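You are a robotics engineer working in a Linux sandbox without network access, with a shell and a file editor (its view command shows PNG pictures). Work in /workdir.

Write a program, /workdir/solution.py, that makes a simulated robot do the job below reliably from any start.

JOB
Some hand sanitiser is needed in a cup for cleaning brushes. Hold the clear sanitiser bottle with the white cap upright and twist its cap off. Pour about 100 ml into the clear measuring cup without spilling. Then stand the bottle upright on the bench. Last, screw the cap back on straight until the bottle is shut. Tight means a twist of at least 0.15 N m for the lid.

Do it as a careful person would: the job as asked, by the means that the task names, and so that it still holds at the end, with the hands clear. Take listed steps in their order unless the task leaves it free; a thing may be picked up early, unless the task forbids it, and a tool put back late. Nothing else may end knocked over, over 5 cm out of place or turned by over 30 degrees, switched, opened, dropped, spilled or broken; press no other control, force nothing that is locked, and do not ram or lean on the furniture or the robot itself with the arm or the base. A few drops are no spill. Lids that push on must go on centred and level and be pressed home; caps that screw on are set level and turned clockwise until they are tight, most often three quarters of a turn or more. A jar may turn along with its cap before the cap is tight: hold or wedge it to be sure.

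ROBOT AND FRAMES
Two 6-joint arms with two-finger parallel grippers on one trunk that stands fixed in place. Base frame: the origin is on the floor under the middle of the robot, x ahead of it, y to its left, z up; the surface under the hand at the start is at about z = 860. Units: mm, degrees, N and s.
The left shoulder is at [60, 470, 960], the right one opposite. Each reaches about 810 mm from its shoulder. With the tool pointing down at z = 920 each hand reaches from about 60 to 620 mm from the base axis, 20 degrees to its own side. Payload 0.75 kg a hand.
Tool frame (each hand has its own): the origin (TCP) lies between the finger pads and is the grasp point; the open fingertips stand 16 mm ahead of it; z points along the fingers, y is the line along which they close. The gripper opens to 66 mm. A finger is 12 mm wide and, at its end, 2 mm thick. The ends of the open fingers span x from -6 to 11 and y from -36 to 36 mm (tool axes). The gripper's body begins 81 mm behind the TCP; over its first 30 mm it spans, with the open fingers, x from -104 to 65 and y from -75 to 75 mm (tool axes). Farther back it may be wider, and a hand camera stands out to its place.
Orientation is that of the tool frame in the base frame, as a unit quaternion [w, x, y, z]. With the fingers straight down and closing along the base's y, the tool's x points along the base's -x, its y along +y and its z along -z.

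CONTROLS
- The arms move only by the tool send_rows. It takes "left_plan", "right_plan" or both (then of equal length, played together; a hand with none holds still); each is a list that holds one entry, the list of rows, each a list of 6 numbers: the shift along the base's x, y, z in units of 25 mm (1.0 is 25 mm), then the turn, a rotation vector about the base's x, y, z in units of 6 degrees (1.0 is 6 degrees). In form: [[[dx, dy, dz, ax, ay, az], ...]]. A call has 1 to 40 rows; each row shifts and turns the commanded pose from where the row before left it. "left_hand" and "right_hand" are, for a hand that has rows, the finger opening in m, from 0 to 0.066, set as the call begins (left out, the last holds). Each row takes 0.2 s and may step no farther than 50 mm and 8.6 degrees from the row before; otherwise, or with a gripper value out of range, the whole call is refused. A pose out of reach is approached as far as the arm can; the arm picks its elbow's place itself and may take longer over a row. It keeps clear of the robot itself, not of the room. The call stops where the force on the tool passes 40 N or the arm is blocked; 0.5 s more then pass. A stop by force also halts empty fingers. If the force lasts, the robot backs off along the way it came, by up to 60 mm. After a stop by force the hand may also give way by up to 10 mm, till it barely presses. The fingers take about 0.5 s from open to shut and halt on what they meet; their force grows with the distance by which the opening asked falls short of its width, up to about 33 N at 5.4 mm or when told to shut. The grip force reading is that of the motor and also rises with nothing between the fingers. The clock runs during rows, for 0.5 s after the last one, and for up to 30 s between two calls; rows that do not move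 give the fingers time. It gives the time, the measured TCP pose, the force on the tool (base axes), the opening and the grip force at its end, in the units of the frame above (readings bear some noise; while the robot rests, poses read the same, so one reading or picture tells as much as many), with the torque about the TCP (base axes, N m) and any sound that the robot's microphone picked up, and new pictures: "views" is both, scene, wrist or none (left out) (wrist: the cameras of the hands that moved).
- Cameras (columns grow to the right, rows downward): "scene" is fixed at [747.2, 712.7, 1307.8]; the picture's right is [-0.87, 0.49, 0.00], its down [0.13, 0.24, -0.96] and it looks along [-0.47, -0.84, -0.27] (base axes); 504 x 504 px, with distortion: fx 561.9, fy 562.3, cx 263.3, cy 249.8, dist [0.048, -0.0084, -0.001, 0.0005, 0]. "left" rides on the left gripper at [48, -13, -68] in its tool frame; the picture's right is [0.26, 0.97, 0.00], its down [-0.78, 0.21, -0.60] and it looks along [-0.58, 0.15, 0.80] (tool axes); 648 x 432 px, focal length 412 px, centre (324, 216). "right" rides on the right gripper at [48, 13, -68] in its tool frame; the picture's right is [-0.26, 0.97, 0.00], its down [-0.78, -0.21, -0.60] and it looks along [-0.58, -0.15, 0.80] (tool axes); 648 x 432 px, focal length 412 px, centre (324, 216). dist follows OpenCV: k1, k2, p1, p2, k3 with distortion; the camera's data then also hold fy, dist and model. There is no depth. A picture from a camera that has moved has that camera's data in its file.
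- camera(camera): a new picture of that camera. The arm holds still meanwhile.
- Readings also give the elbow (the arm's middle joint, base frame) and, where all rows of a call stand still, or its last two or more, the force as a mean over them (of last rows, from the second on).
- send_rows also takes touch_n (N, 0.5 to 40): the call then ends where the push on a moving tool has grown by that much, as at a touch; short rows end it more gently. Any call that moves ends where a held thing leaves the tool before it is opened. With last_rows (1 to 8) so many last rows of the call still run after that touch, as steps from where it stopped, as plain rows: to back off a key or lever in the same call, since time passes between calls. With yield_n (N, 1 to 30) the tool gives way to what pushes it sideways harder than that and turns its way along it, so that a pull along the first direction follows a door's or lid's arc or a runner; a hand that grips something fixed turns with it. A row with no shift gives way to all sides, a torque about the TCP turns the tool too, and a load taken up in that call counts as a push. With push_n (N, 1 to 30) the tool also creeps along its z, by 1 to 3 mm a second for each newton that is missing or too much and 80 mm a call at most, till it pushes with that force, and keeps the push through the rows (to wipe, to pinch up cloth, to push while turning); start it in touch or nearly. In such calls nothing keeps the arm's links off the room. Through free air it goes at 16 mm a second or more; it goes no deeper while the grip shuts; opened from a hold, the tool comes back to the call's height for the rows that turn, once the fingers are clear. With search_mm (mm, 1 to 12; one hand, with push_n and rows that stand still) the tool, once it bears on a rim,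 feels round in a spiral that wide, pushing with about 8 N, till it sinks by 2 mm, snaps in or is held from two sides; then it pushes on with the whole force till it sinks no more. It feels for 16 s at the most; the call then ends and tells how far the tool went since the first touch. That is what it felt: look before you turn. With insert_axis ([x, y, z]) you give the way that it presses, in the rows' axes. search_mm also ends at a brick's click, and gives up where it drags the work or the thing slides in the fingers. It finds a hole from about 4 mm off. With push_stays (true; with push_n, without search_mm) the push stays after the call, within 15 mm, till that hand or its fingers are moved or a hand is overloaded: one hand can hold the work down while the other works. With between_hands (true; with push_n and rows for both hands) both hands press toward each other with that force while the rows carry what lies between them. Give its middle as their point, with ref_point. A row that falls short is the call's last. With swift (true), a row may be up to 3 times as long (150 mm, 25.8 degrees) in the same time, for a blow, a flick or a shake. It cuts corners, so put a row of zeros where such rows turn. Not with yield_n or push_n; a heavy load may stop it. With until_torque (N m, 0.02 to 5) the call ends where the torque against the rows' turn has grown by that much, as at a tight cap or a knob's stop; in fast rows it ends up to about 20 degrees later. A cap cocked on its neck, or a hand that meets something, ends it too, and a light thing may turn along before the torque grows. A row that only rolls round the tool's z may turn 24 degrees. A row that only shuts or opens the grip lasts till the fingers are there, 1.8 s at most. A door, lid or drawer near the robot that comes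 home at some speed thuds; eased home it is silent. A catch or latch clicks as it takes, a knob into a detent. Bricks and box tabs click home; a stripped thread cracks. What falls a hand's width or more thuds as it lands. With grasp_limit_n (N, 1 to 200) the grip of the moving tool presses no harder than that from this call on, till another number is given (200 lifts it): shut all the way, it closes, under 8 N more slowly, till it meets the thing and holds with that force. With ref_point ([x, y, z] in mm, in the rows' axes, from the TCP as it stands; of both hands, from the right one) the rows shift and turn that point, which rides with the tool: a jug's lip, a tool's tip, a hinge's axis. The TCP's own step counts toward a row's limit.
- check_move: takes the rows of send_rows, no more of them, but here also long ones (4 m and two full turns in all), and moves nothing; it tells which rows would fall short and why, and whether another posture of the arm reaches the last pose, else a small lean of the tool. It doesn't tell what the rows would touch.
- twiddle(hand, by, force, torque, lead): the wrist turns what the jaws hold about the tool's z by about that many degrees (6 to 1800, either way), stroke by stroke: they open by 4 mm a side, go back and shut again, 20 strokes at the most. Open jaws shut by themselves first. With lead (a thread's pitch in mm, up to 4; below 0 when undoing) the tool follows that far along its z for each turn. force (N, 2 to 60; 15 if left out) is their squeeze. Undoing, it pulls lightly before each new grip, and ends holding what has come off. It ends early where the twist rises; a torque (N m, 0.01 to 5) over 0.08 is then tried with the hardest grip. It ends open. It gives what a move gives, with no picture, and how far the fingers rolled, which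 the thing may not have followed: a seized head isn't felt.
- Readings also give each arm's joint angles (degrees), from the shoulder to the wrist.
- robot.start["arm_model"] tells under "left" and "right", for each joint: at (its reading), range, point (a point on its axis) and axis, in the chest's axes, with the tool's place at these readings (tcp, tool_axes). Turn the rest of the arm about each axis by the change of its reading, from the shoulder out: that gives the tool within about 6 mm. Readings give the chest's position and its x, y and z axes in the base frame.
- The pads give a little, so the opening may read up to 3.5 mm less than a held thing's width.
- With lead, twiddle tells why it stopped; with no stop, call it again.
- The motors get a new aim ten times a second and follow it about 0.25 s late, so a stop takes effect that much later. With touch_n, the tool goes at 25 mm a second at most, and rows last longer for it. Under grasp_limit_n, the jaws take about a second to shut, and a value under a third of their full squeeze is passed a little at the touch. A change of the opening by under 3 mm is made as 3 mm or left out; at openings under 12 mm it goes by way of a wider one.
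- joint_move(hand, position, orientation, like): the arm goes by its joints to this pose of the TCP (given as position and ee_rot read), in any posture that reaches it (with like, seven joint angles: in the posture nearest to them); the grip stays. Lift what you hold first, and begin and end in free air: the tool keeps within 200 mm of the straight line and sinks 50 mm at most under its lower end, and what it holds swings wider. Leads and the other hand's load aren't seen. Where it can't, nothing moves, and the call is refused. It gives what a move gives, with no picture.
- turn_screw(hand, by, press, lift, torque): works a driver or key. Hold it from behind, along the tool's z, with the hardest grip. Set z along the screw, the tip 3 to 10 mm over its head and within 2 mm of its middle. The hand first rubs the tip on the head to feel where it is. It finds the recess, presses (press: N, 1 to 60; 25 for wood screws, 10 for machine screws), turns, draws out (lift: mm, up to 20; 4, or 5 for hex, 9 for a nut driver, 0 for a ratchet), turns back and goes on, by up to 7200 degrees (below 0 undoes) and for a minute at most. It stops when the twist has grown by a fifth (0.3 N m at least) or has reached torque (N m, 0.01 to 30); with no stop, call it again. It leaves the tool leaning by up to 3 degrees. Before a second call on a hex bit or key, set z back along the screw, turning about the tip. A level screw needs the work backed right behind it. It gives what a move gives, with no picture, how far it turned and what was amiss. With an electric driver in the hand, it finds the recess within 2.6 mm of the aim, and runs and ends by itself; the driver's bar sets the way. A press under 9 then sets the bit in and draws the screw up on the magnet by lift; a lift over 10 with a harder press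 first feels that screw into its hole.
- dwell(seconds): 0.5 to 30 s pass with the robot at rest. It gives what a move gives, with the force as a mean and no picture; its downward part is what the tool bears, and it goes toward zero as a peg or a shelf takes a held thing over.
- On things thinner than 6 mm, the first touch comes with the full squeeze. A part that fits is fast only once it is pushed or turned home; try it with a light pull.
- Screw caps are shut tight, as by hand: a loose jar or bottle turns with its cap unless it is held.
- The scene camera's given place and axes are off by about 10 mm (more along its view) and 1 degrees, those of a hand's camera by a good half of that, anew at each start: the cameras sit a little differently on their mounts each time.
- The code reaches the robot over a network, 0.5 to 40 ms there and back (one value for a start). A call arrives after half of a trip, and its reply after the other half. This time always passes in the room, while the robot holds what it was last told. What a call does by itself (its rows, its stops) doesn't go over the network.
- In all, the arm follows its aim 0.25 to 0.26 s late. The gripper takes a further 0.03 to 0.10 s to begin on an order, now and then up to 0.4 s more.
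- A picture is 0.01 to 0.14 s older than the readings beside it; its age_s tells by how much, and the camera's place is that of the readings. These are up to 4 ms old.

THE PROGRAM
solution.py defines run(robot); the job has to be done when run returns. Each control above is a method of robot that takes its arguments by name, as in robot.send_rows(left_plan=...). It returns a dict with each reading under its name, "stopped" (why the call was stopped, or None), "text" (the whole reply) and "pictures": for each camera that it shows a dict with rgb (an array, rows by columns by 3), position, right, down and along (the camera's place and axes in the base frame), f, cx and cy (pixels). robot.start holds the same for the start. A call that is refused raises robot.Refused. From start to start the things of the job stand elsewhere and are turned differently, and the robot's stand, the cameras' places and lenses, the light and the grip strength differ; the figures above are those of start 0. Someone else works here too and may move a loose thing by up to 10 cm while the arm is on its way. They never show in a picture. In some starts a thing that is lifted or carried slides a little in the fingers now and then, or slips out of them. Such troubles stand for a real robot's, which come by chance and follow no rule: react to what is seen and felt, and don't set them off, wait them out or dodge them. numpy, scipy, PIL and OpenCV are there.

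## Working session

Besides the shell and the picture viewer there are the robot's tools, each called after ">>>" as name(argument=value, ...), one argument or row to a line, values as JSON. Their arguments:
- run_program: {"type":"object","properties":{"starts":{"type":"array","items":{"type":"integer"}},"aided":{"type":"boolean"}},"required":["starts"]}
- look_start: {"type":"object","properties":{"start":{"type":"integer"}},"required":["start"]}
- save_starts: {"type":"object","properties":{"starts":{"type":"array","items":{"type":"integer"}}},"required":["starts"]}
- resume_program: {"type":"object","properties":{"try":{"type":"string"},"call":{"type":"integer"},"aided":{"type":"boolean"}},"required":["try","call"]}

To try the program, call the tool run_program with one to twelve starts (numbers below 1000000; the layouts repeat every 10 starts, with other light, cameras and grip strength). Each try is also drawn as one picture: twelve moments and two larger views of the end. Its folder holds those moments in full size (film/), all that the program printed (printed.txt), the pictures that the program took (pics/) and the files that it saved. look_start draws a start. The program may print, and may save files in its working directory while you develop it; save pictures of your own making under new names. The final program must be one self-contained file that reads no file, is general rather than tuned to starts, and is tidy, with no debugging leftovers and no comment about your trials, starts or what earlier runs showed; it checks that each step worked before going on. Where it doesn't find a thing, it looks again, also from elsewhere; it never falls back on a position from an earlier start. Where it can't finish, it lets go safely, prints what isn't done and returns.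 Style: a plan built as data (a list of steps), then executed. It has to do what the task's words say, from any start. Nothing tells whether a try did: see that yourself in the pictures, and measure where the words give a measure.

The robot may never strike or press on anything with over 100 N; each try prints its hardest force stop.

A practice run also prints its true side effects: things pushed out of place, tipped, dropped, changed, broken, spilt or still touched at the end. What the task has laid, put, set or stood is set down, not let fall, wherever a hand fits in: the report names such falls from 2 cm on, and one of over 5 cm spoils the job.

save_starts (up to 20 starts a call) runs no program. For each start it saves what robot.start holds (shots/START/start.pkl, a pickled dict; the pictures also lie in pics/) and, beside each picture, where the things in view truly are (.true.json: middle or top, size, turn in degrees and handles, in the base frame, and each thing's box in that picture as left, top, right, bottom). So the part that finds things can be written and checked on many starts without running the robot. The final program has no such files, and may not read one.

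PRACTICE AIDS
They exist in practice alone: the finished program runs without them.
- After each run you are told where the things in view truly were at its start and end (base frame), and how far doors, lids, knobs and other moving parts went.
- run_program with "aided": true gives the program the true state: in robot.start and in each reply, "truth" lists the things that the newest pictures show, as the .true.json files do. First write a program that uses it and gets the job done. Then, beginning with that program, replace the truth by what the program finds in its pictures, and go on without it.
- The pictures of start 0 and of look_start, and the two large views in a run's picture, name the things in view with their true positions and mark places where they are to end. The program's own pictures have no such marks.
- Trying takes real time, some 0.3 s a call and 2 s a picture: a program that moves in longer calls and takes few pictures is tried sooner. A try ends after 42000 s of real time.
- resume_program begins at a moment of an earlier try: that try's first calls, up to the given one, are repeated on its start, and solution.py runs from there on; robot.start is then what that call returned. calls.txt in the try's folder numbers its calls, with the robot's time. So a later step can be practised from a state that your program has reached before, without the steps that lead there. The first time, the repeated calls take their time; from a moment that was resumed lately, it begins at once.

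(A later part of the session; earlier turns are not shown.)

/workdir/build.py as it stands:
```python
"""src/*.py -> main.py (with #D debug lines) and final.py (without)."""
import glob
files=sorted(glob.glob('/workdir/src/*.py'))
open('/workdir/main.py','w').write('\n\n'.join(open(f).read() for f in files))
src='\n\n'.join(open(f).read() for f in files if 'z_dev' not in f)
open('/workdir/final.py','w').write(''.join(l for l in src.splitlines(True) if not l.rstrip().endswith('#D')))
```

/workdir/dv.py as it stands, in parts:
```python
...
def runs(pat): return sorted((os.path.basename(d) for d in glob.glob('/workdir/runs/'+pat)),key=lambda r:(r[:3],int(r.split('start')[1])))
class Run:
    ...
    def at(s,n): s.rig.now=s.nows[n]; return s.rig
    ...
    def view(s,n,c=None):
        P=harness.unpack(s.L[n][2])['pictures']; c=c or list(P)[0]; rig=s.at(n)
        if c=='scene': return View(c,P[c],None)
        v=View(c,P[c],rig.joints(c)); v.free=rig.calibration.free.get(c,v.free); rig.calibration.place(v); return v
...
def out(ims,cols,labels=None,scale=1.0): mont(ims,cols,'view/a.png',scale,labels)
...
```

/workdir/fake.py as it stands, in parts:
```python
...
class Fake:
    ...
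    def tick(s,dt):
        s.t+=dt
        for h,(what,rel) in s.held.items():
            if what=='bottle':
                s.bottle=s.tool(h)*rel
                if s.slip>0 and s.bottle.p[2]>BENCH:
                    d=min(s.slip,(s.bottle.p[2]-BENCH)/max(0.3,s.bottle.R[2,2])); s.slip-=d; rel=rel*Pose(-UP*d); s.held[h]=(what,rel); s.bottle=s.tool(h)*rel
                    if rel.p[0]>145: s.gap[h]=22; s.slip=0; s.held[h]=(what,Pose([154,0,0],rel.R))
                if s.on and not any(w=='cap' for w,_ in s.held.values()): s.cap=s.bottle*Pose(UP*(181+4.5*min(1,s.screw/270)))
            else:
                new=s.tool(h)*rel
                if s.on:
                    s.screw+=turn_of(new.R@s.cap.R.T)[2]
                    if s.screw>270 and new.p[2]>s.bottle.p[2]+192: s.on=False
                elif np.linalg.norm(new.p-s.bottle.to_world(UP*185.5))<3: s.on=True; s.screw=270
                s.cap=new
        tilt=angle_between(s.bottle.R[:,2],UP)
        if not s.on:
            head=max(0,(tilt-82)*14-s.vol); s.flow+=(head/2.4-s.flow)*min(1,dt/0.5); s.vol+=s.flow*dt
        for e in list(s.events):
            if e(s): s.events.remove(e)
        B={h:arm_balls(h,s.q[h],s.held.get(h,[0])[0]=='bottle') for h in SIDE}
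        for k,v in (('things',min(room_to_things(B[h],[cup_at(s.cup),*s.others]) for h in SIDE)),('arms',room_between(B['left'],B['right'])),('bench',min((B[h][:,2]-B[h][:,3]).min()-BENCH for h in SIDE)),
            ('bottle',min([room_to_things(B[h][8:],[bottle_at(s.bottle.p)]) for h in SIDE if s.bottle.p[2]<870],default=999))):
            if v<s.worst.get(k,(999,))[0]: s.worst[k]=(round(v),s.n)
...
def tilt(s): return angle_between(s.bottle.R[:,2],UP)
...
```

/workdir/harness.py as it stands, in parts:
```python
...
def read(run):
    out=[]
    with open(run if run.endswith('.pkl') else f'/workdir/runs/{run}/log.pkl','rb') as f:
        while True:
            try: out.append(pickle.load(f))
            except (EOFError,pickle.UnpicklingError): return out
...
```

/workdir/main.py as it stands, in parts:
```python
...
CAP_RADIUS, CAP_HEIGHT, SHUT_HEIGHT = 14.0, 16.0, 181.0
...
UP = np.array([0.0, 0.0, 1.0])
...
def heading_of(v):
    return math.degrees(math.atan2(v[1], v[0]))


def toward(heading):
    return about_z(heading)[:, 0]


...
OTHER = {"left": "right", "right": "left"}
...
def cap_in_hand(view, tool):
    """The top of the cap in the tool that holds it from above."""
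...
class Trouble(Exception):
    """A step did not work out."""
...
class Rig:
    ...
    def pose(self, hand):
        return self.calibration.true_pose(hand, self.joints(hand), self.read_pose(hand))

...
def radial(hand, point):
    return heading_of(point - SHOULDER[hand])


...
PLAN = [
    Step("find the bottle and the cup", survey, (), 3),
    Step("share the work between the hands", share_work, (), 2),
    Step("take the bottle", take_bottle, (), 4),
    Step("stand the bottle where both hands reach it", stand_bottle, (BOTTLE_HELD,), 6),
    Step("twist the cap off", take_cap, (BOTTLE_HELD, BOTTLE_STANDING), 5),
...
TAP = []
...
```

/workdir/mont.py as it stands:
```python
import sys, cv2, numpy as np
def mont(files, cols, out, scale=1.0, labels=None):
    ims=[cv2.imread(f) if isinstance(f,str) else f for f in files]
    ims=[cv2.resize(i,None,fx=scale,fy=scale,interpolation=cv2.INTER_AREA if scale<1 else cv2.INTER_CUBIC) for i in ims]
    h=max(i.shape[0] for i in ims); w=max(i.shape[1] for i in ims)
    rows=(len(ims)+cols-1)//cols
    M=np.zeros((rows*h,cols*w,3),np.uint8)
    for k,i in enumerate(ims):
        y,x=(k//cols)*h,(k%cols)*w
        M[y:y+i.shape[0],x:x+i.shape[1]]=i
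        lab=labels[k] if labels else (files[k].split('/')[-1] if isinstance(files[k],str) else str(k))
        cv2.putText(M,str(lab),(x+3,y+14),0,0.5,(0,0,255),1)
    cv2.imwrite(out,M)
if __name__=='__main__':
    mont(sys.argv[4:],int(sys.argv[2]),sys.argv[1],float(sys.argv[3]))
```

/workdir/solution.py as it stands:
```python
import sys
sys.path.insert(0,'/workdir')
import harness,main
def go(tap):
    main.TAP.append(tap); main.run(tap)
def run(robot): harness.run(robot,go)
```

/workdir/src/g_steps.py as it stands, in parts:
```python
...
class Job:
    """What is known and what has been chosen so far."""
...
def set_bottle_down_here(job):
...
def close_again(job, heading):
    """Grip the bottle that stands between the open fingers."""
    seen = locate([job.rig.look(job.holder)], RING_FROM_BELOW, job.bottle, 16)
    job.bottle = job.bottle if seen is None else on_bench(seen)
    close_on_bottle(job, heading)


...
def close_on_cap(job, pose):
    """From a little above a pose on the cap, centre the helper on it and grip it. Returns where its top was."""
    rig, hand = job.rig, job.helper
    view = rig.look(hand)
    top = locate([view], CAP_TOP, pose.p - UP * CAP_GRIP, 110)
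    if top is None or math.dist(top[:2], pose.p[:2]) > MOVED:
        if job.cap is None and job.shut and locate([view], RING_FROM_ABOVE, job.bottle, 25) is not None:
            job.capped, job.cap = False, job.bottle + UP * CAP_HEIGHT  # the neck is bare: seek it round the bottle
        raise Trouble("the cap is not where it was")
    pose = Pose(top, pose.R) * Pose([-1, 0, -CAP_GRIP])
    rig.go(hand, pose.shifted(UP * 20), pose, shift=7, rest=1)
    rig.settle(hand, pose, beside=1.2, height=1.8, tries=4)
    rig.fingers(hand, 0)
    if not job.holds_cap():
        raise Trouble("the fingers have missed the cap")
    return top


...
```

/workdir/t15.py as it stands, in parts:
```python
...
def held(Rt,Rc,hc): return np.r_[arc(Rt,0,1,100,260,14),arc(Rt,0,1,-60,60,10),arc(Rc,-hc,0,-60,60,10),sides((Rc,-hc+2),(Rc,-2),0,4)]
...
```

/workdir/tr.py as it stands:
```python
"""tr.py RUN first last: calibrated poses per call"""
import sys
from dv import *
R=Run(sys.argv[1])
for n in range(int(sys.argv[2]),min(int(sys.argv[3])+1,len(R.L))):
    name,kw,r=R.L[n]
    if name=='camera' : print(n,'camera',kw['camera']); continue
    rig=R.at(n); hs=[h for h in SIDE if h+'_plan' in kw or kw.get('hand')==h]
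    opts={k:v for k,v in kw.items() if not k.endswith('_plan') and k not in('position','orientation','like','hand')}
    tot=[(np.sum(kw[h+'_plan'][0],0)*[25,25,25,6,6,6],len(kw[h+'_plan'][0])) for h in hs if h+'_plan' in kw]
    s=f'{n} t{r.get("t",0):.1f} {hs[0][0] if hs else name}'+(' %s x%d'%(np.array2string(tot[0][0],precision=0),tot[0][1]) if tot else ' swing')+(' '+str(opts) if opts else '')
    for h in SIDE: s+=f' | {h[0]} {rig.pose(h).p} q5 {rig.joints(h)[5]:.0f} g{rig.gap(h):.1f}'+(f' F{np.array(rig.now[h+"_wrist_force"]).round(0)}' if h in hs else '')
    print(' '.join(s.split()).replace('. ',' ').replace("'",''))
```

```bash
cd /workdir && python3 - <<'E'
def sub(f,a,b,count=1):
    s=open(f).read(); assert a in s,(f,a); open(f,'w').write(s.replace(a,b,count))
sub('fake.py','if s.screw>270 and new.p[2]','if s.screw>=270 and new.p[2]')
sub('src/g_steps.py',"""            job.capped, job.cap = False, job.bottle + UP * CAP_HEIGHT  # the neck is bare: seek it round the bottle
""","""            job.capped = False  # the neck is bare, so the cap is sought on the helper's side of the bottle
            job.cap = job.bottle - toward(radial(hand, job.bottle)) * 130 + UP * CAP_HEIGHT
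""")
E
python3 build.py; python3 fake.py 5 4f 5g 0f 3g 0i 1j 2k 3l 6m 7i 8l 2>&1 | grep -v "^The cup" | cut -c1-170
cat > dev_solution.py <<'E'
import sys,os
sys.path.insert(0,'/workdir')
import harness,main
import numpy as np
START=int(os.getcwd().split('start')[-1])
def after(index,fault):
    step=main.PLAN[index]; left=[fault]
    def action(job):
        step.action(job)
        if left: print('FAULT after',step.name); left.pop()(job)
    main.PLAN[index]=step._replace(action=action)
def trouble(job): raise main.Trouble('forced')
def shift(name,by): return lambda job: setattr(job,name,getattr(job,name)+np.array(by,float))
def faults():
    if START==20: after(0,trouble); after(1,shift('bottle',[-40,-75,0]))
    if START==21: after(5,main.back_off)
    if START==23:
        check=main.Job.check_grip; left=[1]
        def once(job):
            check(job)
            if left and job.tilt()>45: left.pop(); print('FAULT slid'); main.set_bottle_down_here(job); main.close_again(job,main.heading_of(job.rig.pose(job.holder).R[:,2])); raise main.Trouble('forced')
        main.Job.check_grip=once
    if START==24: after(5,shift('cup',[-50,70,0])); after(7,shift('cap',[70,-60,0]))
def go(tap):
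    if os.path.exists('/workdir/FAULTS'): faults()
    main.TAP.append(tap); main.run(tap)
def run(robot): harness.run(robot,go)
E
touch FAULTS; cp dev_solution.py solution.py; cp -r src bak/src_012
```

```text
5: The cup reads 97 ml of the 100 wanted.
All steps are done.
5 t 207 calls 196 pics 77 cpu 3 vol 97 on True screw -2 [ 329.9 -109.9  860. ] {'things': 2, 'arms': 21, 'bench': -5, 'bottle': -28}
4f: Trying to lay the cap down: the cap is not where it was.
Trying to lay the cap down: there is no clear way to the cap.
Trying to lay the cap down: there is no clear way to the cap.
Trying to lay the cap down: there is no clear way to the cap.
Trying to lay the cap down: there is no clear way to the cap.
Not done: lay the cap down; pour 100 ml; stand the bottle on the bench; screw the cap on.
4 t 106 calls 74 pics 25 cpu 2 vol 0 on False screw 320 [ 369.1 -108.1  860. ] {'things': 79, 'arms': 22, 'bench': -5, 'bottle': -28}
5g: Trying to screw the cap on: the cap is not seen in the fingers.
Trying to screw the cap on: the cap is not where it was.
Trying to screw the cap on: there is no clear way to the cap.
Trying to screw the cap on: there is no clear way to the cap.
Trying to screw the cap on: there is no clear way to the cap.
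Trying to screw the cap on: there is no clear way to the cap.
Trying to screw the cap on: there is no clear way to the cap.
Trying to screw the cap on: there is no clear way to the cap.
Not done: screw the cap on.
5 t 229 calls 222 pics 90 cpu 3 vol 97 on False screw 270 [ 329.9 -109.9  860. ] {'things': 2, 'arms': 22, 'bench': -5, 'bottle': -28}
0f: Trying to lay the cap down: the cap is not where it was.
Trying to lay the cap down: there is no clear way to the cap.
Trying to lay the cap down: there is no clear way to the cap.
Trying to lay the cap down: there is no clear way to the cap.
Trying to lay the cap down: there is no clear way to the cap.
Not done: lay the cap down; pour 100 ml; stand the bottle on the bench; screw the cap on.
0 t 121 calls 94 pics 33 cpu 2 vol 0 on False screw 320 [299.9  99.9 860. ] {'things': 72, 'arms': 22, 'bench': -5, 'bottle': -28}
3g: Trying to screw the cap on: the cap is not seen in the fingers.
Trying to screw the cap on: the cap is not where it was.
Trying to screw the cap on: there is no clear way to the cap.
Trying to screw the cap on: there is no clear way to the cap.
Trying to screw the cap on: there is no clear way to the cap.
Trying to screw the cap on: there is no clear way to the cap.
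Trying to screw the cap on: there is no clear way to the cap.
Trying to screw the cap on: there is no clear way to the cap.
Not done: screw the cap on.
3 t 229 calls 222 pics 90 cpu 3 vol 97 on False screw 280 [359.9 129.9 860. ] {'things': 2, 'arms': 22, 'bench': -5, 'bottle': -28}
0i: The cup reads 97 ml of the 100 wanted.
All steps are done.
0 t 221 calls 209 pics 81 cpu 4 vol 97 on True screw -2 [299.9 -79.9 860. ] {'things': 2, 'arms': 21, 'bench': -5, 'bottle': -28}
1j: Trying to take the bottle: the bottle is not where it was.
All steps are done.
1 t 237 calls 219 pics 84 cpu 4 vol 97 on True screw -2 [329.7 100.1 860. ] {'things': 2, 'arms': 21, 'bench': -5, 'bottle': -28}
2k: The cup reads 97 ml of the 100 wanted.
All steps are done.
2 t 214 calls 202 pics 79 cpu 2 vol 97 on True screw -2 [330.   99.9 860. ] {'things': 2, 'arms': 21, 'bench': -5, 'bottle': -28}
3l: Trying to pour 100 ml: the cup is not where it was.
Trying to pour 100 ml: there is no clear way to pour into the cup and watch it.
Trying to pour 100 ml: there is no clear way to pour into the cup and watch it.
Trying to pour 100 ml: there is no clear way to pour into the cup and watch it.
Trying to pour 100 ml: there is no clear way to pour into the cup and watch it.
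Trying to pour 100 ml: there is no clear way to pour into the cup and watch it.
Not done: pour 100 ml; stand the bottle on the bench; screw the cap on.
3 t 125 calls 102 pics 38 cpu 3 vol 0 on False screw 280 [385.  164.3 860. ] {'things': -22, 'arms': 22, 'bench': -5, 'bottle': -28}
6m: The cup reads 97 ml of the 100 wanted.
All steps are done.
6 t 218 calls 207 pics 82 cpu 2 vol 97 on True screw -2 [ 360.  -109.9  860. ] {'things': 2, 'arms': 21, 'bench': -5, 'bottle': -28}
7i: The cup reads 97 ml of the 100 wanted.
All steps are done.
7 t 217 calls 200 pics 77 cpu 4 vol 97 on True screw -2 [300.  -79.9 860. ] {'things': 2, 'arms': 21, 'bench': -5, 'bottle': -28}
8l: Trying to pour 100 ml: the cup is not where it was.
Trying to pour 100 ml: there is no clear way to pour into the cup and watch it.
Trying to pour 100 ml: there is no clear way to pour into the cup and watch it.
Trying to pour 100 ml: there is no clear way to pour into the cup and watch it.
Trying to pour 100 ml: there is no clear way to pour into the cup and watch it.
Trying to pour 100 ml: there is no clear way to pour into the cup and watch it.
Not done: pour 100 ml; stand the bottle on the bench; screw the cap on.
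8 t 130 calls 106 pics 40 cpu 2 vol 0 on False screw 320 [355.6 131.5 860. ] {'things': -24, 'arms': 22, 'bench': -5, 'bottle': -28}
```

>>> run_program(
  starts=[20,21,22,23,24,25,29,30,31,32],
)

```text
start 20: the program ran to its end; ended at 305 s after 270 calls; force stops 1, the hardest at 40 N; side effects: none; picture: runs/012_start20/film.png
truly, at the start (base frame, mm): sanitiser bottle middle [448.0, -17.0, 949.0], turned -29.0 degrees; mixing cup middle [377.0, 217.0, 908.0], turned 45.0 degrees; pouring bench top [650.0, 100.0, 860.0], turned -90.0 degrees; lid middle [448.0, -17.0, 1033.0], turned -29.0 degrees; cat figure middle [596.0, -519.0, 934.0], turned -104.0 degrees; sponge middle [530.0, -660.0, 876.0]
truly, at the end (base frame, mm): sanitiser bottle middle [361.0, -142.0, 949.0], turned -67.0 degrees; mixing cup middle [377.0, 217.0, 908.0], turned 45.0 degrees; pouring bench top [650.0, 100.0, 860.0], turned -90.0 degrees; lid middle [361.0, -142.0, 1034.0], turned -16.0 degrees
truly, parts that move: turntable dial turns from 0 (shut) to 120 (open) degrees: 0 at the start, 0 to 0 on the way, 0 at the end; pouring bench b one drawer slides from 0 (shut) to 400 (open) mm: 0 at the start, 0 to 0 on the way, 0 at the end; pouring turntable plate turns from 0 (shut) to 360 (open) degrees: -0 at the start, -0 to -0 on the way, -0 at the end

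start 21: the program ran to its end; ended at 258 s after 234 calls; force stops 0; side effects: none; picture: runs/012_start21/film.png
truly, at the start (base frame, mm): sanitiser bottle middle [553.0, -86.0, 949.0], turned 78.0 degrees; mixing cup middle [563.0, 51.0, 908.0], turned 9.0 degrees; pouring bench top [700.0, 150.0, 860.0], turned -90.0 degrees; lid middle [553.0, -86.0, 1033.0], turned 78.0 degrees
truly, at the end (base frame, mm): sanitiser bottle middle [328.0, 105.0, 949.0], turned 101.0 degrees; mixing cup middle [563.0, 51.0, 908.0], turned 9.0 degrees; lid middle [328.0, 105.0, 1033.0], turned 150.0 degrees
truly, parts that move: turntable dial turns from 0 (shut) to 120 (open) degrees: 0 at the start, 0 to 0 on the way, 0 at the end; pouring turntable plate turns from 0 (shut) to 360 (open) degrees: -0 at the start, -0 to -0 on the way, -0 at the end; pouring bench b one drawer slides from 0 (shut) to 400 (open) mm: 0 at the start, 0 to 0 on the way, 0 at the end; pink paint pump slides from 0 (shut) to 22 (open) mm: -0 at the start, -0 to -0 on the way, -0 at the end; pouring bench b two drawer slides from 0 (shut) to 400 (open) mm: 0 at the start, 0 to 0 on the way, 0 at the end

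start 22: the program ran to its end; ended at 232 s after 219 calls; force stops 0; side effects: none; picture: runs/012_start22/film.png
truly, at the start (base frame, mm): sanitiser bottle middle [489.0, -224.0, 949.0], turned -110.0 degrees; mixing cup middle [459.0, 133.0, 908.0], turned -71.0 degrees; pouring bench top [700.0, 200.0, 860.0], turned -90.0 degrees; lid middle [489.0, -224.0, 1033.0], turned -110.0 degrees
truly, at the end (base frame, mm): sanitiser bottle middle [337.0, 97.0, 949.0], turned -80.0 degrees; mixing cup middle [459.0, 133.0, 908.0], turned -71.0 degrees; pouring bench top [700.0, 200.0, 860.0], turned -90.0 degrees; lid middle [337.0, 97.0, 1034.0], turned -33.0 degrees; mixing cup middle [590.0, 426.0, 908.0], turned 90.0 degrees
truly, parts that move: turntable dial turns from 0 (shut) to 120 (open) degrees: 0 at the start, 0 to 0 on the way, 0 at the end; pouring turntable plate turns from 0 (shut) to 360 (open) degrees: -0 at the start, -0 to -0 on the way, -0 at the end; pouring bench b one drawer slides from 0 (shut) to 400 (open) mm: 0 at the start, 0 to 0 on the way, 0 at the end; pouring bench b two drawer slides from 0 (shut) to 400 (open) mm: 0 at the start, 0 to 0 on the way, 0 at the end

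start 23: the program ran to its end; ended at 273 s after 259 calls; force stops 0; side effects: none; picture: runs/012_start23/film.png
truly, at the start (base frame, mm): sanitiser bottle middle [350.0, -19.0, 949.0], turned -78.0 degrees; mixing cup middle [310.0, 263.0, 908.0], turned 20.0 degrees; pouring bench top [700.0, 150.0, 860.0], turned -90.0 degrees; lid middle [350.0, -19.0, 1033.0], turned -78.0 degrees; mixing cup middle [518.0, 420.0, 908.0], turned 90.0 degrees; cat figure middle [646.0, -469.0, 934.0], turned -104.0 degrees; sponge middle [580.0, -610.0, 876.0]
truly, at the end (base frame, mm): sanitiser bottle middle [369.0, 131.0, 949.0], turned -78.0 degrees; mixing cup middle [310.0, 263.0, 908.0], turned 20.0 degrees; pouring bench top [700.0, 150.0, 860.0], turned -90.0 degrees; lid middle [369.0, 131.0, 1034.0], turned -29.0 degrees; mixing cup middle [518.0, 420.0, 908.0], turned 90.0 degrees; mixing cup middle [458.0, 540.0, 908.0], turned 90.0 degrees
truly, parts that move: pouring bench b one drawer slides from 0 (shut) to 400 (open) mm: 0 at the start, 0 to 0 on the way, 0 at the end; pouring bench b two drawer slides from 0 (shut) to 400 (open) mm: 0 at the start, 0 to 0 on the way, 0 at the end; pouring bench a one drawer slides from 0 (shut) to 400 (open) mm: 0 at the start, 0 to 0 on the way, 0 at the end

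start 24: the program ran to its end; ended at 236 s after 214 calls; force stops 0; side effects: none; picture: runs/012_start24/film.png
truly, at the start (base frame, mm): sanitiser bottle middle [369.0, -111.0, 949.0], turned 83.0 degrees; mixing cup middle [524.0, -2.0, 908.0], turned -13.0 degrees; pouring bench top [650.0, 100.0, 860.0], turned -90.0 degrees; lid middle [369.0, -111.0, 1033.0], turned 83.0 degrees
truly, at the end (base frame, mm): sanitiser bottle middle [362.0, -112.0, 949.0], turned 83.0 degrees; mixing cup middle [524.0, -2.0, 908.0], turned -13.0 degrees; pouring bench top [650.0, 100.0, 860.0], turned -90.0 degrees; lid middle [362.0, -112.0, 1034.0], turned 153.0 degrees
truly, parts that move: turntable dial turns from 0 (shut) to 120 (open) degrees: 0 at the start, 0 to 0 on the way, 0 at the end; pouring turntable plate turns from 0 (shut) to 360 (open) degrees: -0 at the start, -0 to -0 on the way, -0 at the end; pouring bench b one drawer slides from 0 (shut) to 400 (open) mm: 0 at the start, 0 to 0 on the way, 0 at the end; pouring bench c one drawer slides from 0 (shut) to 400 (open) mm: 0 at the start, 0 to 0 on the way, 0 at the end

start 25: the program ran to its end; ended at 228 s after 214 calls; force stops 0; side effects: none; picture: runs/012_start25/film.png
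truly, at the start (base frame, mm): sanitiser bottle middle [362.0, -104.0, 949.0], turned 109.0 degrees; mixing cup middle [391.0, 157.0, 908.0], turned -154.0 degrees; pouring bench top [650.0, 100.0, 860.0], turned -90.0 degrees; lid middle [362.0, -104.0, 1033.0], turned 109.0 degrees; mixing cup middle [434.0, 370.0, 908.0], turned 90.0 degrees
truly, at the end (base frame, mm): sanitiser bottle middle [323.0, -102.0, 949.0], turned 92.0 degrees; mixing cup middle [391.0, 157.0, 908.0], turned -154.0 degrees; pouring bench top [650.0, 100.0, 860.0], turned -90.0 degrees; lid middle [323.0, -102.0, 1034.0], turned 147.0 degrees
truly, parts that move: turntable dial turns from 0 (shut) to 120 (open) degrees: 0 at the start, 0 to 0 on the way, 0 at the end; pouring turntable plate turns from 0 (shut) to 360 (open) degrees: -0 at the start, -0 to -0 on the way, -0 at the end; pouring bench b one drawer slides from 0 (shut) to 400 (open) mm: 0 at the start, 0 to 0 on the way, 0 at the end

start 29: the program ran to its end; ended at 230 s after 215 calls; force stops 0; side effects: none; picture: runs/012_start29/film.png
truly, at the start (base frame, mm): sanitiser bottle middle [388.0, -99.0, 949.0], turned -83.0 degrees; mixing cup middle [430.0, 154.0, 908.0], turned 111.0 degrees; pouring bench top [650.0, 100.0, 860.0], turned -90.0 degrees; lid middle [388.0, -99.0, 1033.0], turned -83.0 degrees; mixing cup middle [490.0, 370.0, 908.0], turned 90.0 degrees
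truly, at the end (base frame, mm): sanitiser bottle middle [347.0, -109.0, 949.0], turned -86.0 degrees; mixing cup middle [430.0, 154.0, 908.0], turned 111.0 degrees; pouring bench top [650.0, 100.0, 860.0], turned -90.0 degrees; lid middle [347.0, -109.0, 1033.0], turned -28.0 degrees
truly, parts that move: turntable dial turns from 0 (shut) to 120 (open) degrees: 0 at the start, 0 to 0 on the way, 0 at the end; pouring turntable plate turns from 0 (shut) to 360 (open) degrees: -0 at the start, -0 to -0 on the way, -0 at the end; pouring bench b one drawer slides from 0 (shut) to 400 (open) mm: 0 at the start, 0 to 0 on the way, 0 at the end; pouring bench c one drawer slides from 0 (shut) to 400 (open) mm: 0 at the start, 0 to 0 on the way, 0 at the end

start 30: the program ran to its end; ended at 148 s after 109 calls; force stops 7, the hardest at 47 N; side effects: sanitiser/cap is still touched; picture: runs/012_start30/film.png
truly, at the start (base frame, mm): sanitiser bottle middle [448.0, -17.0, 949.0], turned -29.0 degrees; mixing cup middle [377.0, 217.0, 908.0], turned 45.0 degrees; pouring bench top [650.0, 100.0, 860.0], turned -90.0 degrees; lid middle [448.0, -17.0, 1033.0], turned -29.0 degrees
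truly, at the end (base frame, mm): sanitiser bottle middle [300.0, 99.0, 949.0], turned -14.0 degrees; mixing cup middle [377.0, 217.0, 908.0], turned 45.0 degrees; pouring bench top [650.0, 100.0, 860.0], turned -90.0 degrees; lid middle [247.0, 311.0, 868.0], turned -37.0 degrees; pouring bench b one drawer middle [418.0, 100.0, 705.0], slid to 0.0 (shut 0.0, open 400.0); pouring bench b two drawer middle [418.0, 100.0, 533.0], slid to 0.0 (shut 0.0, open 400.0)
truly, parts that move: turntable dial turns from 0 (shut) to 120 (open) degrees: 0 at the start, 0 to 0 on the way, 0 at the end; pouring turntable plate turns from 0 (shut) to 360 (open) degrees: -0 at the start, -0 to -0 on the way, -0 at the end; pouring bench b one drawer slides from 0 (shut) to 400 (open) mm: 0 at the start, 0 to 0 on the way, 0 at the end; pouring bench b two drawer slides from 0 (shut) to 400 (open) mm: 0 at the start, 0 to 0 on the way, 0 at the end

start 31: the program ran to its end; ended at 265 s after 244 calls; force stops 0; side effects: none; picture: runs/012_start31/film.png
truly, at the start (base frame, mm): sanitiser bottle middle [553.0, -86.0, 949.0], turned 78.0 degrees; mixing cup middle [563.0, 51.0, 908.0], turned 9.0 degrees; pouring bench top [700.0, 150.0, 860.0], turned -90.0 degrees; lid middle [553.0, -86.0, 1033.0], turned 78.0 degrees
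truly, at the end (base frame, mm): sanitiser bottle middle [334.0, 96.0, 949.0], turned 91.0 degrees; mixing cup middle [563.0, 51.0, 908.0], turned 9.0 degrees; pouring bench top [700.0, 150.0, 860.0], turned -90.0 degrees; lid middle [334.0, 96.0, 1034.0], turned 138.0 degrees
truly, parts that move: turntable dial turns from 0 (shut) to 120 (open) degrees: 0 at the start, 0 to 0 on the way, 0 at the end; pouring turntable plate turns from 0 (shut) to 360 (open) degrees: -0 at the start, -0 to -0 on the way, -0 at the end; pouring bench b one drawer slides from 0 (shut) to 400 (open) mm: 0 at the start, 0 to 0 on the way, 0 at the end; pink paint pump slides from 0 (shut) to 22 (open) mm: -0 at the start, -0 to -0 on the way, -0 at the end; pouring bench b two drawer slides from 0 (shut) to 400 (open) mm: 0 at the start, 0 to 0 on the way, 0 at the end

start 32: the program ran to its end; ended at 234 s after 214 calls; force stops 0; side effects: none; picture: runs/012_start32/film.png
truly, at the start (base frame, mm): sanitiser bottle middle [489.0, -224.0, 949.0], turned -110.0 degrees; mixing cup middle [459.0, 133.0, 908.0], turned -71.0 degrees; pouring bench top [700.0, 200.0, 860.0], turned -90.0 degrees; lid middle [489.0, -224.0, 1033.0], turned -110.0 degrees; mixing cup middle [590.0, 426.0, 908.0], turned 90.0 degrees
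truly, at the end (base frame, mm): sanitiser bottle middle [332.0, 98.0, 949.0], turned -78.0 degrees; mixing cup middle [459.0, 133.0, 908.0], turned -71.0 degrees; pouring bench top [700.0, 200.0, 860.0], turned -90.0 degrees; lid middle [332.0, 98.0, 1033.0], turned -29.0 degrees; mixing cup middle [590.0, 426.0, 908.0], turned 90.0 degrees
truly, parts that move: turntable dial turns from 0 (shut) to 120 (open) degrees: 0 at the start, 0 to 0 on the way, 0 at the end; pouring turntable plate turns from 0 (shut) to 360 (open) degrees: -0 at the start, -0 to -0 on the way, -0 at the end; pouring bench b one drawer slides from 0 (shut) to 400 (open) mm: 0 at the start, 0 to 0 on the way, 0 at the end; pouring bench b two drawer slides from 0 (shut) to 400 (open) mm: 0 at the start, 0 to 0 on the way, 0 at the end
```

```bash
cd /workdir; rm FAULTS; for s in 20 21 22 23 24 25 29 30 31 32; do echo == $s; grep -E "Trying|FAULT|stopped in|still|Not done|REFUSED|Error|short" runs/012_start$s/out.txt | grep -v "torque grew" | cut -c1-210; done
```

```text
== 20
FAULT after find the bottle and the cup
Trying to find the bottle and the cup: forced.
FAULT after share the work between the hands
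Trying to pour 100 ml: the right arm was stopped: stopped (right hand): the force on the tool passed its limit at 40 N (the readings are from after the stop) (hand on the other arm); the commanded pose is now t
192 t206 still 95.59132339959928
Trying to screw the cap on: the cap does not sink onto the neck.
== 21
FAULT after lay the cap down
166 t174 still 106.14071188607129
Trying to screw the cap on: the cap does not sink onto the neck.
== 22
159 t156 still 99.96966121875809
== 23
FAULT slid
Trying to pour 100 ml: forced.
173 t167 still 97.33970849813001
Trying to screw the cap on: the cap does not sink onto the neck.
Trying to screw the cap on: the cap does not sink onto the neck.
Trying to screw the cap on: the cap does not sink onto the neck.
== 24
FAULT after lay the cap down
129 t134 still 92.97610977997351
FAULT after stand the bottle on the bench
Trying to screw the cap on: the cap does not sink onto the neck.
Trying to screw the cap on: the cap does not sink onto the neck.
Trying to screw the cap on: the cap does not sink onto the neck.
== 25
148 t146 still 94.71860420820107
Trying to screw the cap on: the cap does not sink onto the neck.
== 29
152 t148 still 96.46502464549789
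Trying to stand the bottle on the bench: the bottle does not come down on the bench.
== 30
   [71 send_rows t=95.3] stops so far: 1, the hardest at 45 N | stopped in row 2 (left hand): the force on the tool passed its limit at 45 N (the readings are from after the stop); the commanded pose is now the
Trying to lay the cap down: the left hand was stopped: stopped in row 2 (left hand): the force on the tool passed its limit at 45 N (the readings are from after the stop); the commanded pose is now the measured
   [76 send_rows t=100.9] stops so far: 2, the hardest at 46 N | stopped in row 2 (left hand): the force on the tool passed its limit at 46 N (the readings are from after the stop); the commanded pose is now th
Trying to lay the cap down: the left hand was stopped: stopped in row 2 (left hand): the force on the tool passed its limit at 46 N (the readings are from after the stop); the commanded pose is now the measured
   [81 send_rows t=106.7] stops so far: 3, the hardest at 46 N | stopped in row 2 (left hand): the force on the tool passed its limit at 46 N (the readings are from after the stop); the commanded pose is now th
Trying to lay the cap down: the left hand was stopped: stopped in row 2 (left hand): the force on the tool passed its limit at 46 N (the readings are from after the stop); the commanded pose is now the measured
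   [86 send_rows t=112.4] stops so far: 4, the hardest at 46 N | stopped in row 2 (left hand): the force on the tool passed its limit at 45 N (the readings are from after the stop); the commanded pose is now th
Trying to lay the cap down: the left hand was stopped: stopped in row 2 (left hand): the force on the tool passed its limit at 45 N (the readings are from after the stop); the commanded pose is now the measured
   [91 send_rows t=117.8] stops so far: 5, the hardest at 46 N | stopped in row 2 (left hand): the force on the tool passed its limit at 43 N (the readings are from after the stop); the commanded pose is now th
Trying to lay the cap down: the left hand was stopped: stopped in row 2 (left hand): the force on the tool passed its limit at 43 N (the readings are from after the stop); the commanded pose is now the measured
   [98 send_rows t=129.5] stops so far: 6, the hardest at 46 N | stopped in row 2 (left hand): the force on the tool passed its limit at 46 N (the readings are from after the stop); the commanded pose is now th
Trying to take the cap's hand away: the left hand was stopped: stopped in row 2 (left hand): the force on the tool passed its limit at 46 N (the readings are from after the stop); the commanded pose is now the 
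   [105 send_rows t=141.2] stops so far: 7, the hardest at 47 N | stopped in row 2 (left hand): the force on the tool passed its limit at 47 N (the readings are from after the stop); the commanded pose is now t
Trying to take the cap's hand away: the left hand was stopped: stopped in row 2 (left hand): the force on the tool passed its limit at 47 N (the readings are from after the stop); the commanded pose is now the 
Not done: lay the cap down; pour 100 ml; stand the bottle on the bench; screw the cap on; take the cap's hand away.
== 31
151 t152 still 98.21537550972866
Trying to screw the cap on: the cap does not sink onto the neck.
Trying to screw the cap on: the cap does not sink onto the neck.
Trying to screw the cap on: the cap does not sink onto the neck.
== 32
147 t150 still 99.09202623252702
Trying to screw the cap on: the cap does not sink onto the neck.
```

```bash
cd /workdir && grep -v settle runs/012_start30/out.txt | sed -n '/twist the cap/,$p' | cut -c1-200 | head -24; python3 tr.py 012_start30 72 92 | cut -c1-190
```

```text
56 t67 STEP twist the cap off
57 t67 held 0.78 [103.5   0.3  -2.6  -0.7]
61 t72 locate ['CAP_TOP'] 0.87 [ 297.3   98.  1042. ] [ 1.  -1.7  1. ]
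65 t86 lifted 21.47468125708997
66 t87 STEP lay the cap down
68 t91 held 0.67 [ 1.5  0.7  2.6 -0.8]
69 t93 lower left 26.0 24.6 -> 2.4 lag 1.4 [0.0, -1.7, 7.5]
70 t94 lower left 7.4 3.2 -> -0.9 lag 4.1 [-1.4, 0.2, 26.5]
   [71 send_rows t=95.3] stops so far: 1, the hardest at 45 N | stopped in row 2 (left hand): the force on the tool passed its limit at 45 N (the readings are from after the stop); the commanded pose 
Trying to lay the cap down: the left hand was stopped: stopped in row 2 (left hand): the force on the tool passed its limit at 45 N (the readings are from after the stop); the commanded pose is now th
71 t95 STEP lay the cap down
   [72 send_rows t=96.7] stops so far: 1, the hardest at 45 N
73 t97 held 0.69 [ 1.8  0.7  1.9 -2. ]
   [74 send_rows t=98.8] stops so far: 1, the hardest at 45 N
74 t99 lower left 26.0 25.5 -> 4.6 lag 0.5 [0.7, -0.9, 7.5]
   [75 send_rows t=99.9] stops so far: 1, the hardest at 45 N
75 t100 lower left 9.6 5.3 -> -0.7 lag 4.3 [0.7, 2.3, 32.9]
   [76 send_rows t=100.9] stops so far: 2, the hardest at 46 N | stopped in row 2 (left hand): the force on the tool passed its limit at 46 N (the readings are from after the stop); the commanded pose
Trying to lay the cap down: the left hand was stopped: stopped in row 2 (left hand): the force on the tool passed its limit at 46 N (the readings are from after the stop); the commanded pose is now th
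76 t101 STEP lay the cap down
   [77 send_rows t=102.3] stops so far: 2, the hardest at 46 N
78 t102 held 0.70 [ 0.9  0.6  1.6 -3.5]
   [79 send_rows t=104.3] stops so far: 2, the hardest at 46 N
79 t104 lower left 26.0 27.4 -> 5.4 lag -1.4 [0.8, -0.8, 7.6]
72 t96.7 l [ 1 -2 39 -1 -1 0.] x3 | l [241.5 309.9 907.9] q5 -157 g26.1 F[ 2 1 -11.] | r [298.9 102.5 963.8] q5 -3 g50.5
73 camera left
74 t98.8 l [ -4 4 -38 2 2 0.] x7 | l [242 309 882.5] q5 -157 g26.1 F[ 1 -1 8.] | r [298.9 102.6 963.8] q5 -3 g50.5
75 t99.9 l [ -0 0 -10 0 -0 0.] x3 | l [242.9 308.7 877.1] q5 -156 g26.1 F[ 1 2 33.] | r [298.9 102.6 963.6] q5 -3 g50.5
76 t100.9 l [-0 0 -5 0 -0 0.] x2 | l [244 307.7 876.4] q5 -157 g26.1 F[1 1 4.] | r [298.6 102.3 963.8] q5 -3 g50.5
77 t102.3 l [ 0 -2 40 -1 -0 0.] x3 | l [242 309.1 910.3] q5 -156 g26.1 F[ 0 -2 -11.] | r [298.6 102.4 963.8] q5 -3 g50.5
78 camera left
79 t104.3 l [ -5 4 -38 2 2 0.] x7 | l [240.4 309.2 882.9] q5 -157 g26.1 F[ 1 -1 8.] | r [298.6 102.5 963.8] q5 -3 g50.5
80 t105.7 l [ -0 0 -10 0 -0 0.] x4 | l [241.4 308.9 876.4] q5 -157 g26.1 F[ 1 -2 28.] | r [298.6 102.5 963.7] q5 -3 g50.5
81 t106.7 l [-0 0 -5 0 -0 0.] x2 | l [241.9 308.4 876.3] q5 -157 g26.1 F[1 0 4.] | r [298.4 102.6 963.7] q5 -3 g50.5
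82 t108.1 l [ 3 -2 40 -1 -1 0.] x3 | l [241 309.4 909.4] q5 -157 g26.1 F[ 0 -3 -11.] | r [298.4 102.7 963.8] q5 -3 g50.5
83 camera left
84 t110.2 l [ -5 4 -38 2 2 0.] x7 | l [241.1 309.7 882.3] q5 -156 g26.1 F[ 0 -2 8.] | r [298.4 102.6 963.8] q5 -3 g50.5
85 t111.5 l [ -0 0 -10 0 -0 0.] x4 | l [242.8 309.5 876 ] q5 -156 g26.1 F[-2 0 23.] | r [298.4 102.6 963.7] q5 -3 g50.5
86 t112.4 l [-0 0 -5 0 -0 0.] x2 | l [243.1 309.3 876 ] q5 -156 g26.1 F[-0 1 4.] | r [298.3 102.8 963.7] q5 -3 g50.5
87 t113.8 l [ 1 -4 40 -1 -1 -0.] x3 | l [242 308.4 909.8] q5 -157 g26.1 F[ 0 -1 -12.] | r [298.3 102.8 963.8] q5 -3 g50.5
88 camera left
89 t115.3 l [ -6 9 -32 0 2 0.] x4 | l [238.4 313.5 889.2] q5 -156 g26.1 F[ 0 -1 7.] | r [298.4 103.1 963.9] q5 -3 g50.5
90 t116.8 l [ -0 0 -18 0 -0 0.] x5 | l [238.8 313.7 875.6] q5 -155 g26.1 F[-1 -0 33.] | r [298.4 103.1 963.8] q5 -3 g50.5
91 t117.8 l [-0 0 -5 0 -0 0.] x2 | l [239 313.1 875.5] q5 -156 g26.1 F[1 2 3.] | r [298.3 103.2 963.9] q5 -3 g50.5
92 t121.5 l [ 0 -1 233 -1 -1 -0.] x16 | l [ 240.6 310.1 1105 ] q5 -157 g26.1 F[ -6 7 -11.] | r [298.3 103.3 963.9] q5 -3 g50.5
```

```bash
cd /workdir && cat > t32.py <<'E'
from dv import *
import re,sys
def arr(t): return np.array(t.split(),float)
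for name in runs(sys.argv[1]):
    R=Run(name); O=open(f'runs/{name}/out.txt').read().split('\n')
    def find(pat): return [(int(l.split()[0]),l) for l in O if re.search(pat,l) and l[0].isdigit()]
    if name=='012_start20': continue
    for m,l in find(' seat '):
        k=max(a for a,_ in find('RING_FROM_ABOVE') if a<m); v=R.view(k); h=v.hand; T=R.at(k).pose(h); held=cap_in_hand(v,T); ax=np.c_[T.R[:,0],T.R[:,1],UP]
        b=arr(re.findall(r'\[([-\d. ]+)\]',[l for a,l in find('RING_FROM_ABOVE') if a==k][0])[0])
        js=[a for a,_ in find(' lower ') if k<a<=m]; j=js[0]
        w=lambda n:((R.at(n).pose(h)*held).p-b-UP*181)@ax
        hd=lambda n:(R.at(n).pose(OTHER[h]).p-R.at(k).pose(OTHER[h]).p)@ax
        tl=lambda n:np.degrees((R.at(n).pose(h)*held).R[:,2]@ax)[:2]
        print(f'{name[-2:]}{h[0]} {k} {"OK  " if w(js[-1])[2]<9 else "FAIL"} held {held.p} {np.degrees(held.R[0,2]):.0f} ready {w(j-1)} first {w(j)} tilt {tl(j)} last {w(js[-1])} holder {hd(j)[:2]}')
E
python3 t32.py '01[02]_*' | sed 's/  */ /g'
```

```text
20l 176 OK held [ 1.4 -0.3 2.1] 1 ready [-0.1 -0.3 15.9] first [-0.4 -0.4 3.1] tilt [-0.1 -0.2] last [-0.5 -0.1 2.9] holder [-0. 0.]
20l 200 OK held [ 1.6 -0.5 3. ] 0 ready [ 0.4 -0.5 16.4] first [0.4 0.5 3.7] tilt [ 0.2 -0. ] last [0.2 0.7 3.6] holder [-0. 0.2]
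21l 173 FAIL held [0.8 0. 2.5] -0 ready [-0.4 0. 20.2] first [-2.3 0.3 12.8] tilt [-1.8 1. ] last [-2.8 0.8 12.5] holder [ 0.2 -0.1]
21l 183 OK held [ 0.5 -0.1 2.4] -0 ready [-0.6 0.2 17.5] first [-0.4 0.3 3.8] tilt [-0.5 0.3] last [-0.6 0.5 3.7] holder [-0.3 0.2]
22l 174 OK held [2.1 0.1 1.5] 1 ready [ 0.3 0.3 15.6] first [-0.1 -0.4 3.7] tilt [-0.9 0.1] last [-0.3 -0.1 3.7] holder [ 0. -0.1]
23l 165 OK held [ 2.2 -0.5 1.4] 1 ready [ 0.1 -0.1 16. ] first [-0.2 0.3 3.3] tilt [-0.3 0.1] last [-0.5 0.5 3.3] holder [-0.2 0.2]
24r 160 FAIL held [-0.2 -1.6 2.9] 0 ready [-0.5 0. 15.5] first [-1.4 -0. 12.9] tilt [-2.2 0.8] last [-2.1 0.2 12.8] holder [ 0. -0.]
24r 170 FAIL held [-0.4 -1.4 3. ] 1 ready [ 0.6 -0. 18.6] first [-0.5 1.3 13.4] tilt [-1.6 0.3] last [-0.5 1.5 13.3] holder [-0. -0.]
24r 185 OK held [-0.1 -1.2 2.8] 0 ready [ 0.6 -0.1 15.6] first [-0.6 0.1 3.9] tilt [-0.8 0.5] last [-0.6 0.2 3.9] holder [-0.3 0.1]
25r 169 FAIL held [ 0.8 -0.4 2. ] 1 ready [ 0.3 -0.3 19.3] first [-0.7 -0.3 13.5] tilt [-2.1 0.4] last [-1.8 -0.2 13.5] holder [0.1 0.1]
25r 178 FAIL held [0.7 0.1 2.3] 1 ready [-0.2 -0.5 17.4] first [-0.8 -0.8 13.6] tilt [-2. 0.6] last [-1.8 -0.3 13.7] holder [0. 0.]
25r 187 FAIL held [ 0.7 -0.2 2.6] 1 ready [ 0.1 -0.6 17.6] first [-1.2 -0.6 13. ] tilt [-1.8 0.3] last [-2.1 -0. 13. ] holder [ 0.1 -0.1]
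25r 196 OK held [ 0.6 -0.3 2.5] 1 ready [-0.2 0.1 18.1] first [-0.6 -0.4 3.7] tilt [-0.4 0.5] last [-0.8 -0.3 3.8] holder [-0.4 -0.1]
26r 176 OK held [1.2 1.5 2.2] 0 ready [-0.5 -0.1 19. ] first [-0.7 0.2 3.5] tilt [-0.4 0.2] last [-0.9 0.3 3.4] holder [-0.4 0. ]
27l 176 OK held [ 1.8 -0.6 2.1] 0 ready [-0.2 0.5 18.1] first [1.3 0.9 2.7] tilt [-0.6 0.5] last [1. 1.1 2.6] holder [-0.1 0.2]
28r 179 OK held [1.6 1.6 3.2] 0 ready [ 0.6 0.1 19. ] first [0.1 0.4 3.5] tilt [-0.6 0.3] last [-0. 0.5 3.4] holder [-0.1 0.1]
21l 208 FAIL held [ 0.3 -0. 2.1] 1 ready [ 1. 0.3 17.8] first [-0.3 1.1 12.4] tilt [-1.9 0.8] last [-1. 1.3 12.6] holder [-0.1 0.2]
21l 217 OK held [0.7 0.1 1.2] 1 ready [ 0.6 -0.3 18. ] first [ 1. -0.3 3.1] tilt [ 0.3 -0. ] last [ 1. -0.2 3.1] holder [ 0.4 -0.3]
22l 200 OK held [ 0.3 -0.2 1.8] 1 ready [ 1.2 -0.3 16.4] first [ 0.4 -0. 13.4] tilt [-2.5 0.8] last [-0.5 0.6 3.3] holder [0.1 0. ]
23l 210 FAIL held [ 0.4 -0.2 1.4] 1 ready [ 1.7 0.4 17.4] first [ 0.8 0.4 13.5] tilt [-1.7 0.4] last [ 0.2 0.5 13.7] holder [-0.2 0.3]
23l 222 FAIL held [ 0.5 -0.4 1.8] 1 ready [ 1.5 0.2 20.5] first [ 1.1 1.7 13.5] tilt [-2.2 0.9] last [ 0.7 1.7 13.5] holder [ 0.3 -0.1]
23l 232 FAIL held [ 0.8 -0.2 1.3] 1 ready [ 2.1 -0.5 17. ] first [ 2. -0.3 13.7] tilt [-1.8 0.3] last [ 0.8 -0.1 13.9] holder [ 0.1 -0.1]
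23l 241 OK held [ 0.7 -0.1 1.5] 1 ready [ 0.2 0.4 16.1] first [-0.2 0.4 3.5] tilt [-0.4 0.3] last [-0.6 0.7 3.5] holder [-0.2 0.1]
24r 170 FAIL held [ 1.1 -1.5 1. ] 0 ready [ 1.3 0.5 16.7] first [ 0.3 1.2 13.7] tilt [-2.2 1. ] last [-0. 1.4 13.6] holder [ 0.1 -0.2]
24r 179 FAIL held [ 1.2 -1.4 0.8] 1 ready [ 1.2 0.3 15.9] first [ 0.2 1.5 13.6] tilt [-1.8 0.5] last [-0.7 2. 13.6] holder [ 0. -0.]
24r 188 FAIL held [ 1.2 -1.3 0.9] 1 ready [ 1.8 -0.4 15.8] first [ 1.5 0.1 14.2] tilt [-1.6 0.9] last [ 1. 0.4 14.4] holder [-0.1 0.1]
24r 196 OK held [ 1.4 -1.3 1. ] 1 ready [ 0.2 0.2 16.2] first [0.1 0.7 4. ] tilt [-0.8 0.3] last [-0. 0.7 4. ] holder [ 0.1 -0. ]
25r 189 FAIL held [0.8 0.5 1.7] 1 ready [ 1.9 0.2 15.2] first [ 1.9 0.2 13.5] tilt [-1.3 0.3] last [ 1. 0.7 13.9] holder [0. 0.]
25r 197 OK held [0.7 0.3 1.6] 2 ready [ 1.4 0.9 15.6] first [0.7 0.8 3.5] tilt [-0.2 0.6] last [0.4 0.9 3.5] holder [0.2 0. ]
29r 190 OK held [0.7 0.7 3.4] 0 ready [ 0.9 0.4 17.2] first [-0.4 -0.2 4. ] tilt [-0.5 -0.1] last [-0.7 -0. 4. ] holder [-0.3 -0.1]
31l 196 FAIL held [ 2. -0.1 2.6] 1 ready [ 1.8 -0.2 18.3] first [ 0.5 1.1 13.7] tilt [-2.3 0.8] last [ 0.8 1.6 11.8] holder [-0.2 0.3]
31l 208 FAIL held [ 2.7 -0.3 2.6] 9 ready [ 1.6 0.7 18.7] first [ 1.3 1.4 12.8] tilt [-1.6 1. ] last [ 1.8 2.1 12.3] holder [ 0.1 -0.2]
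31l 217 FAIL held [3.3 0.1 2.3] 13 ready [ 2.1 -0.4 18.5] first [ 1.7 -0.5 13.6] tilt [-1.9 0.3] last [ 1.8 -0.2 13.9] holder [ 0.1 -0.2]
31l 226 OK held [3.9 0.1 2.5] 13 ready [ 0.5 -0.5 19. ] first [-0.5 1.7 3.8] tilt [-0.6 0.7] last [-0.5 1.8 3.8] holder [-0.4 0.4]
32l 184 FAIL held [1.5 0.6 3. ] 2 ready [ 1.2 0.2 17.9] first [ 0.7 0.3 12.9] tilt [-1.5 0.6] last [-0. 0.9 13.2] holder [-0.2 0.1]
32l 195 OK held [1.1 0.5 2.9] 2 ready [ 0.9 0.1 18.4] first [ 0.1 0.5 13. ] tilt [-2.2 0.7] last [-1.1 0.6 2.6] holder [0.1 0. ]
```

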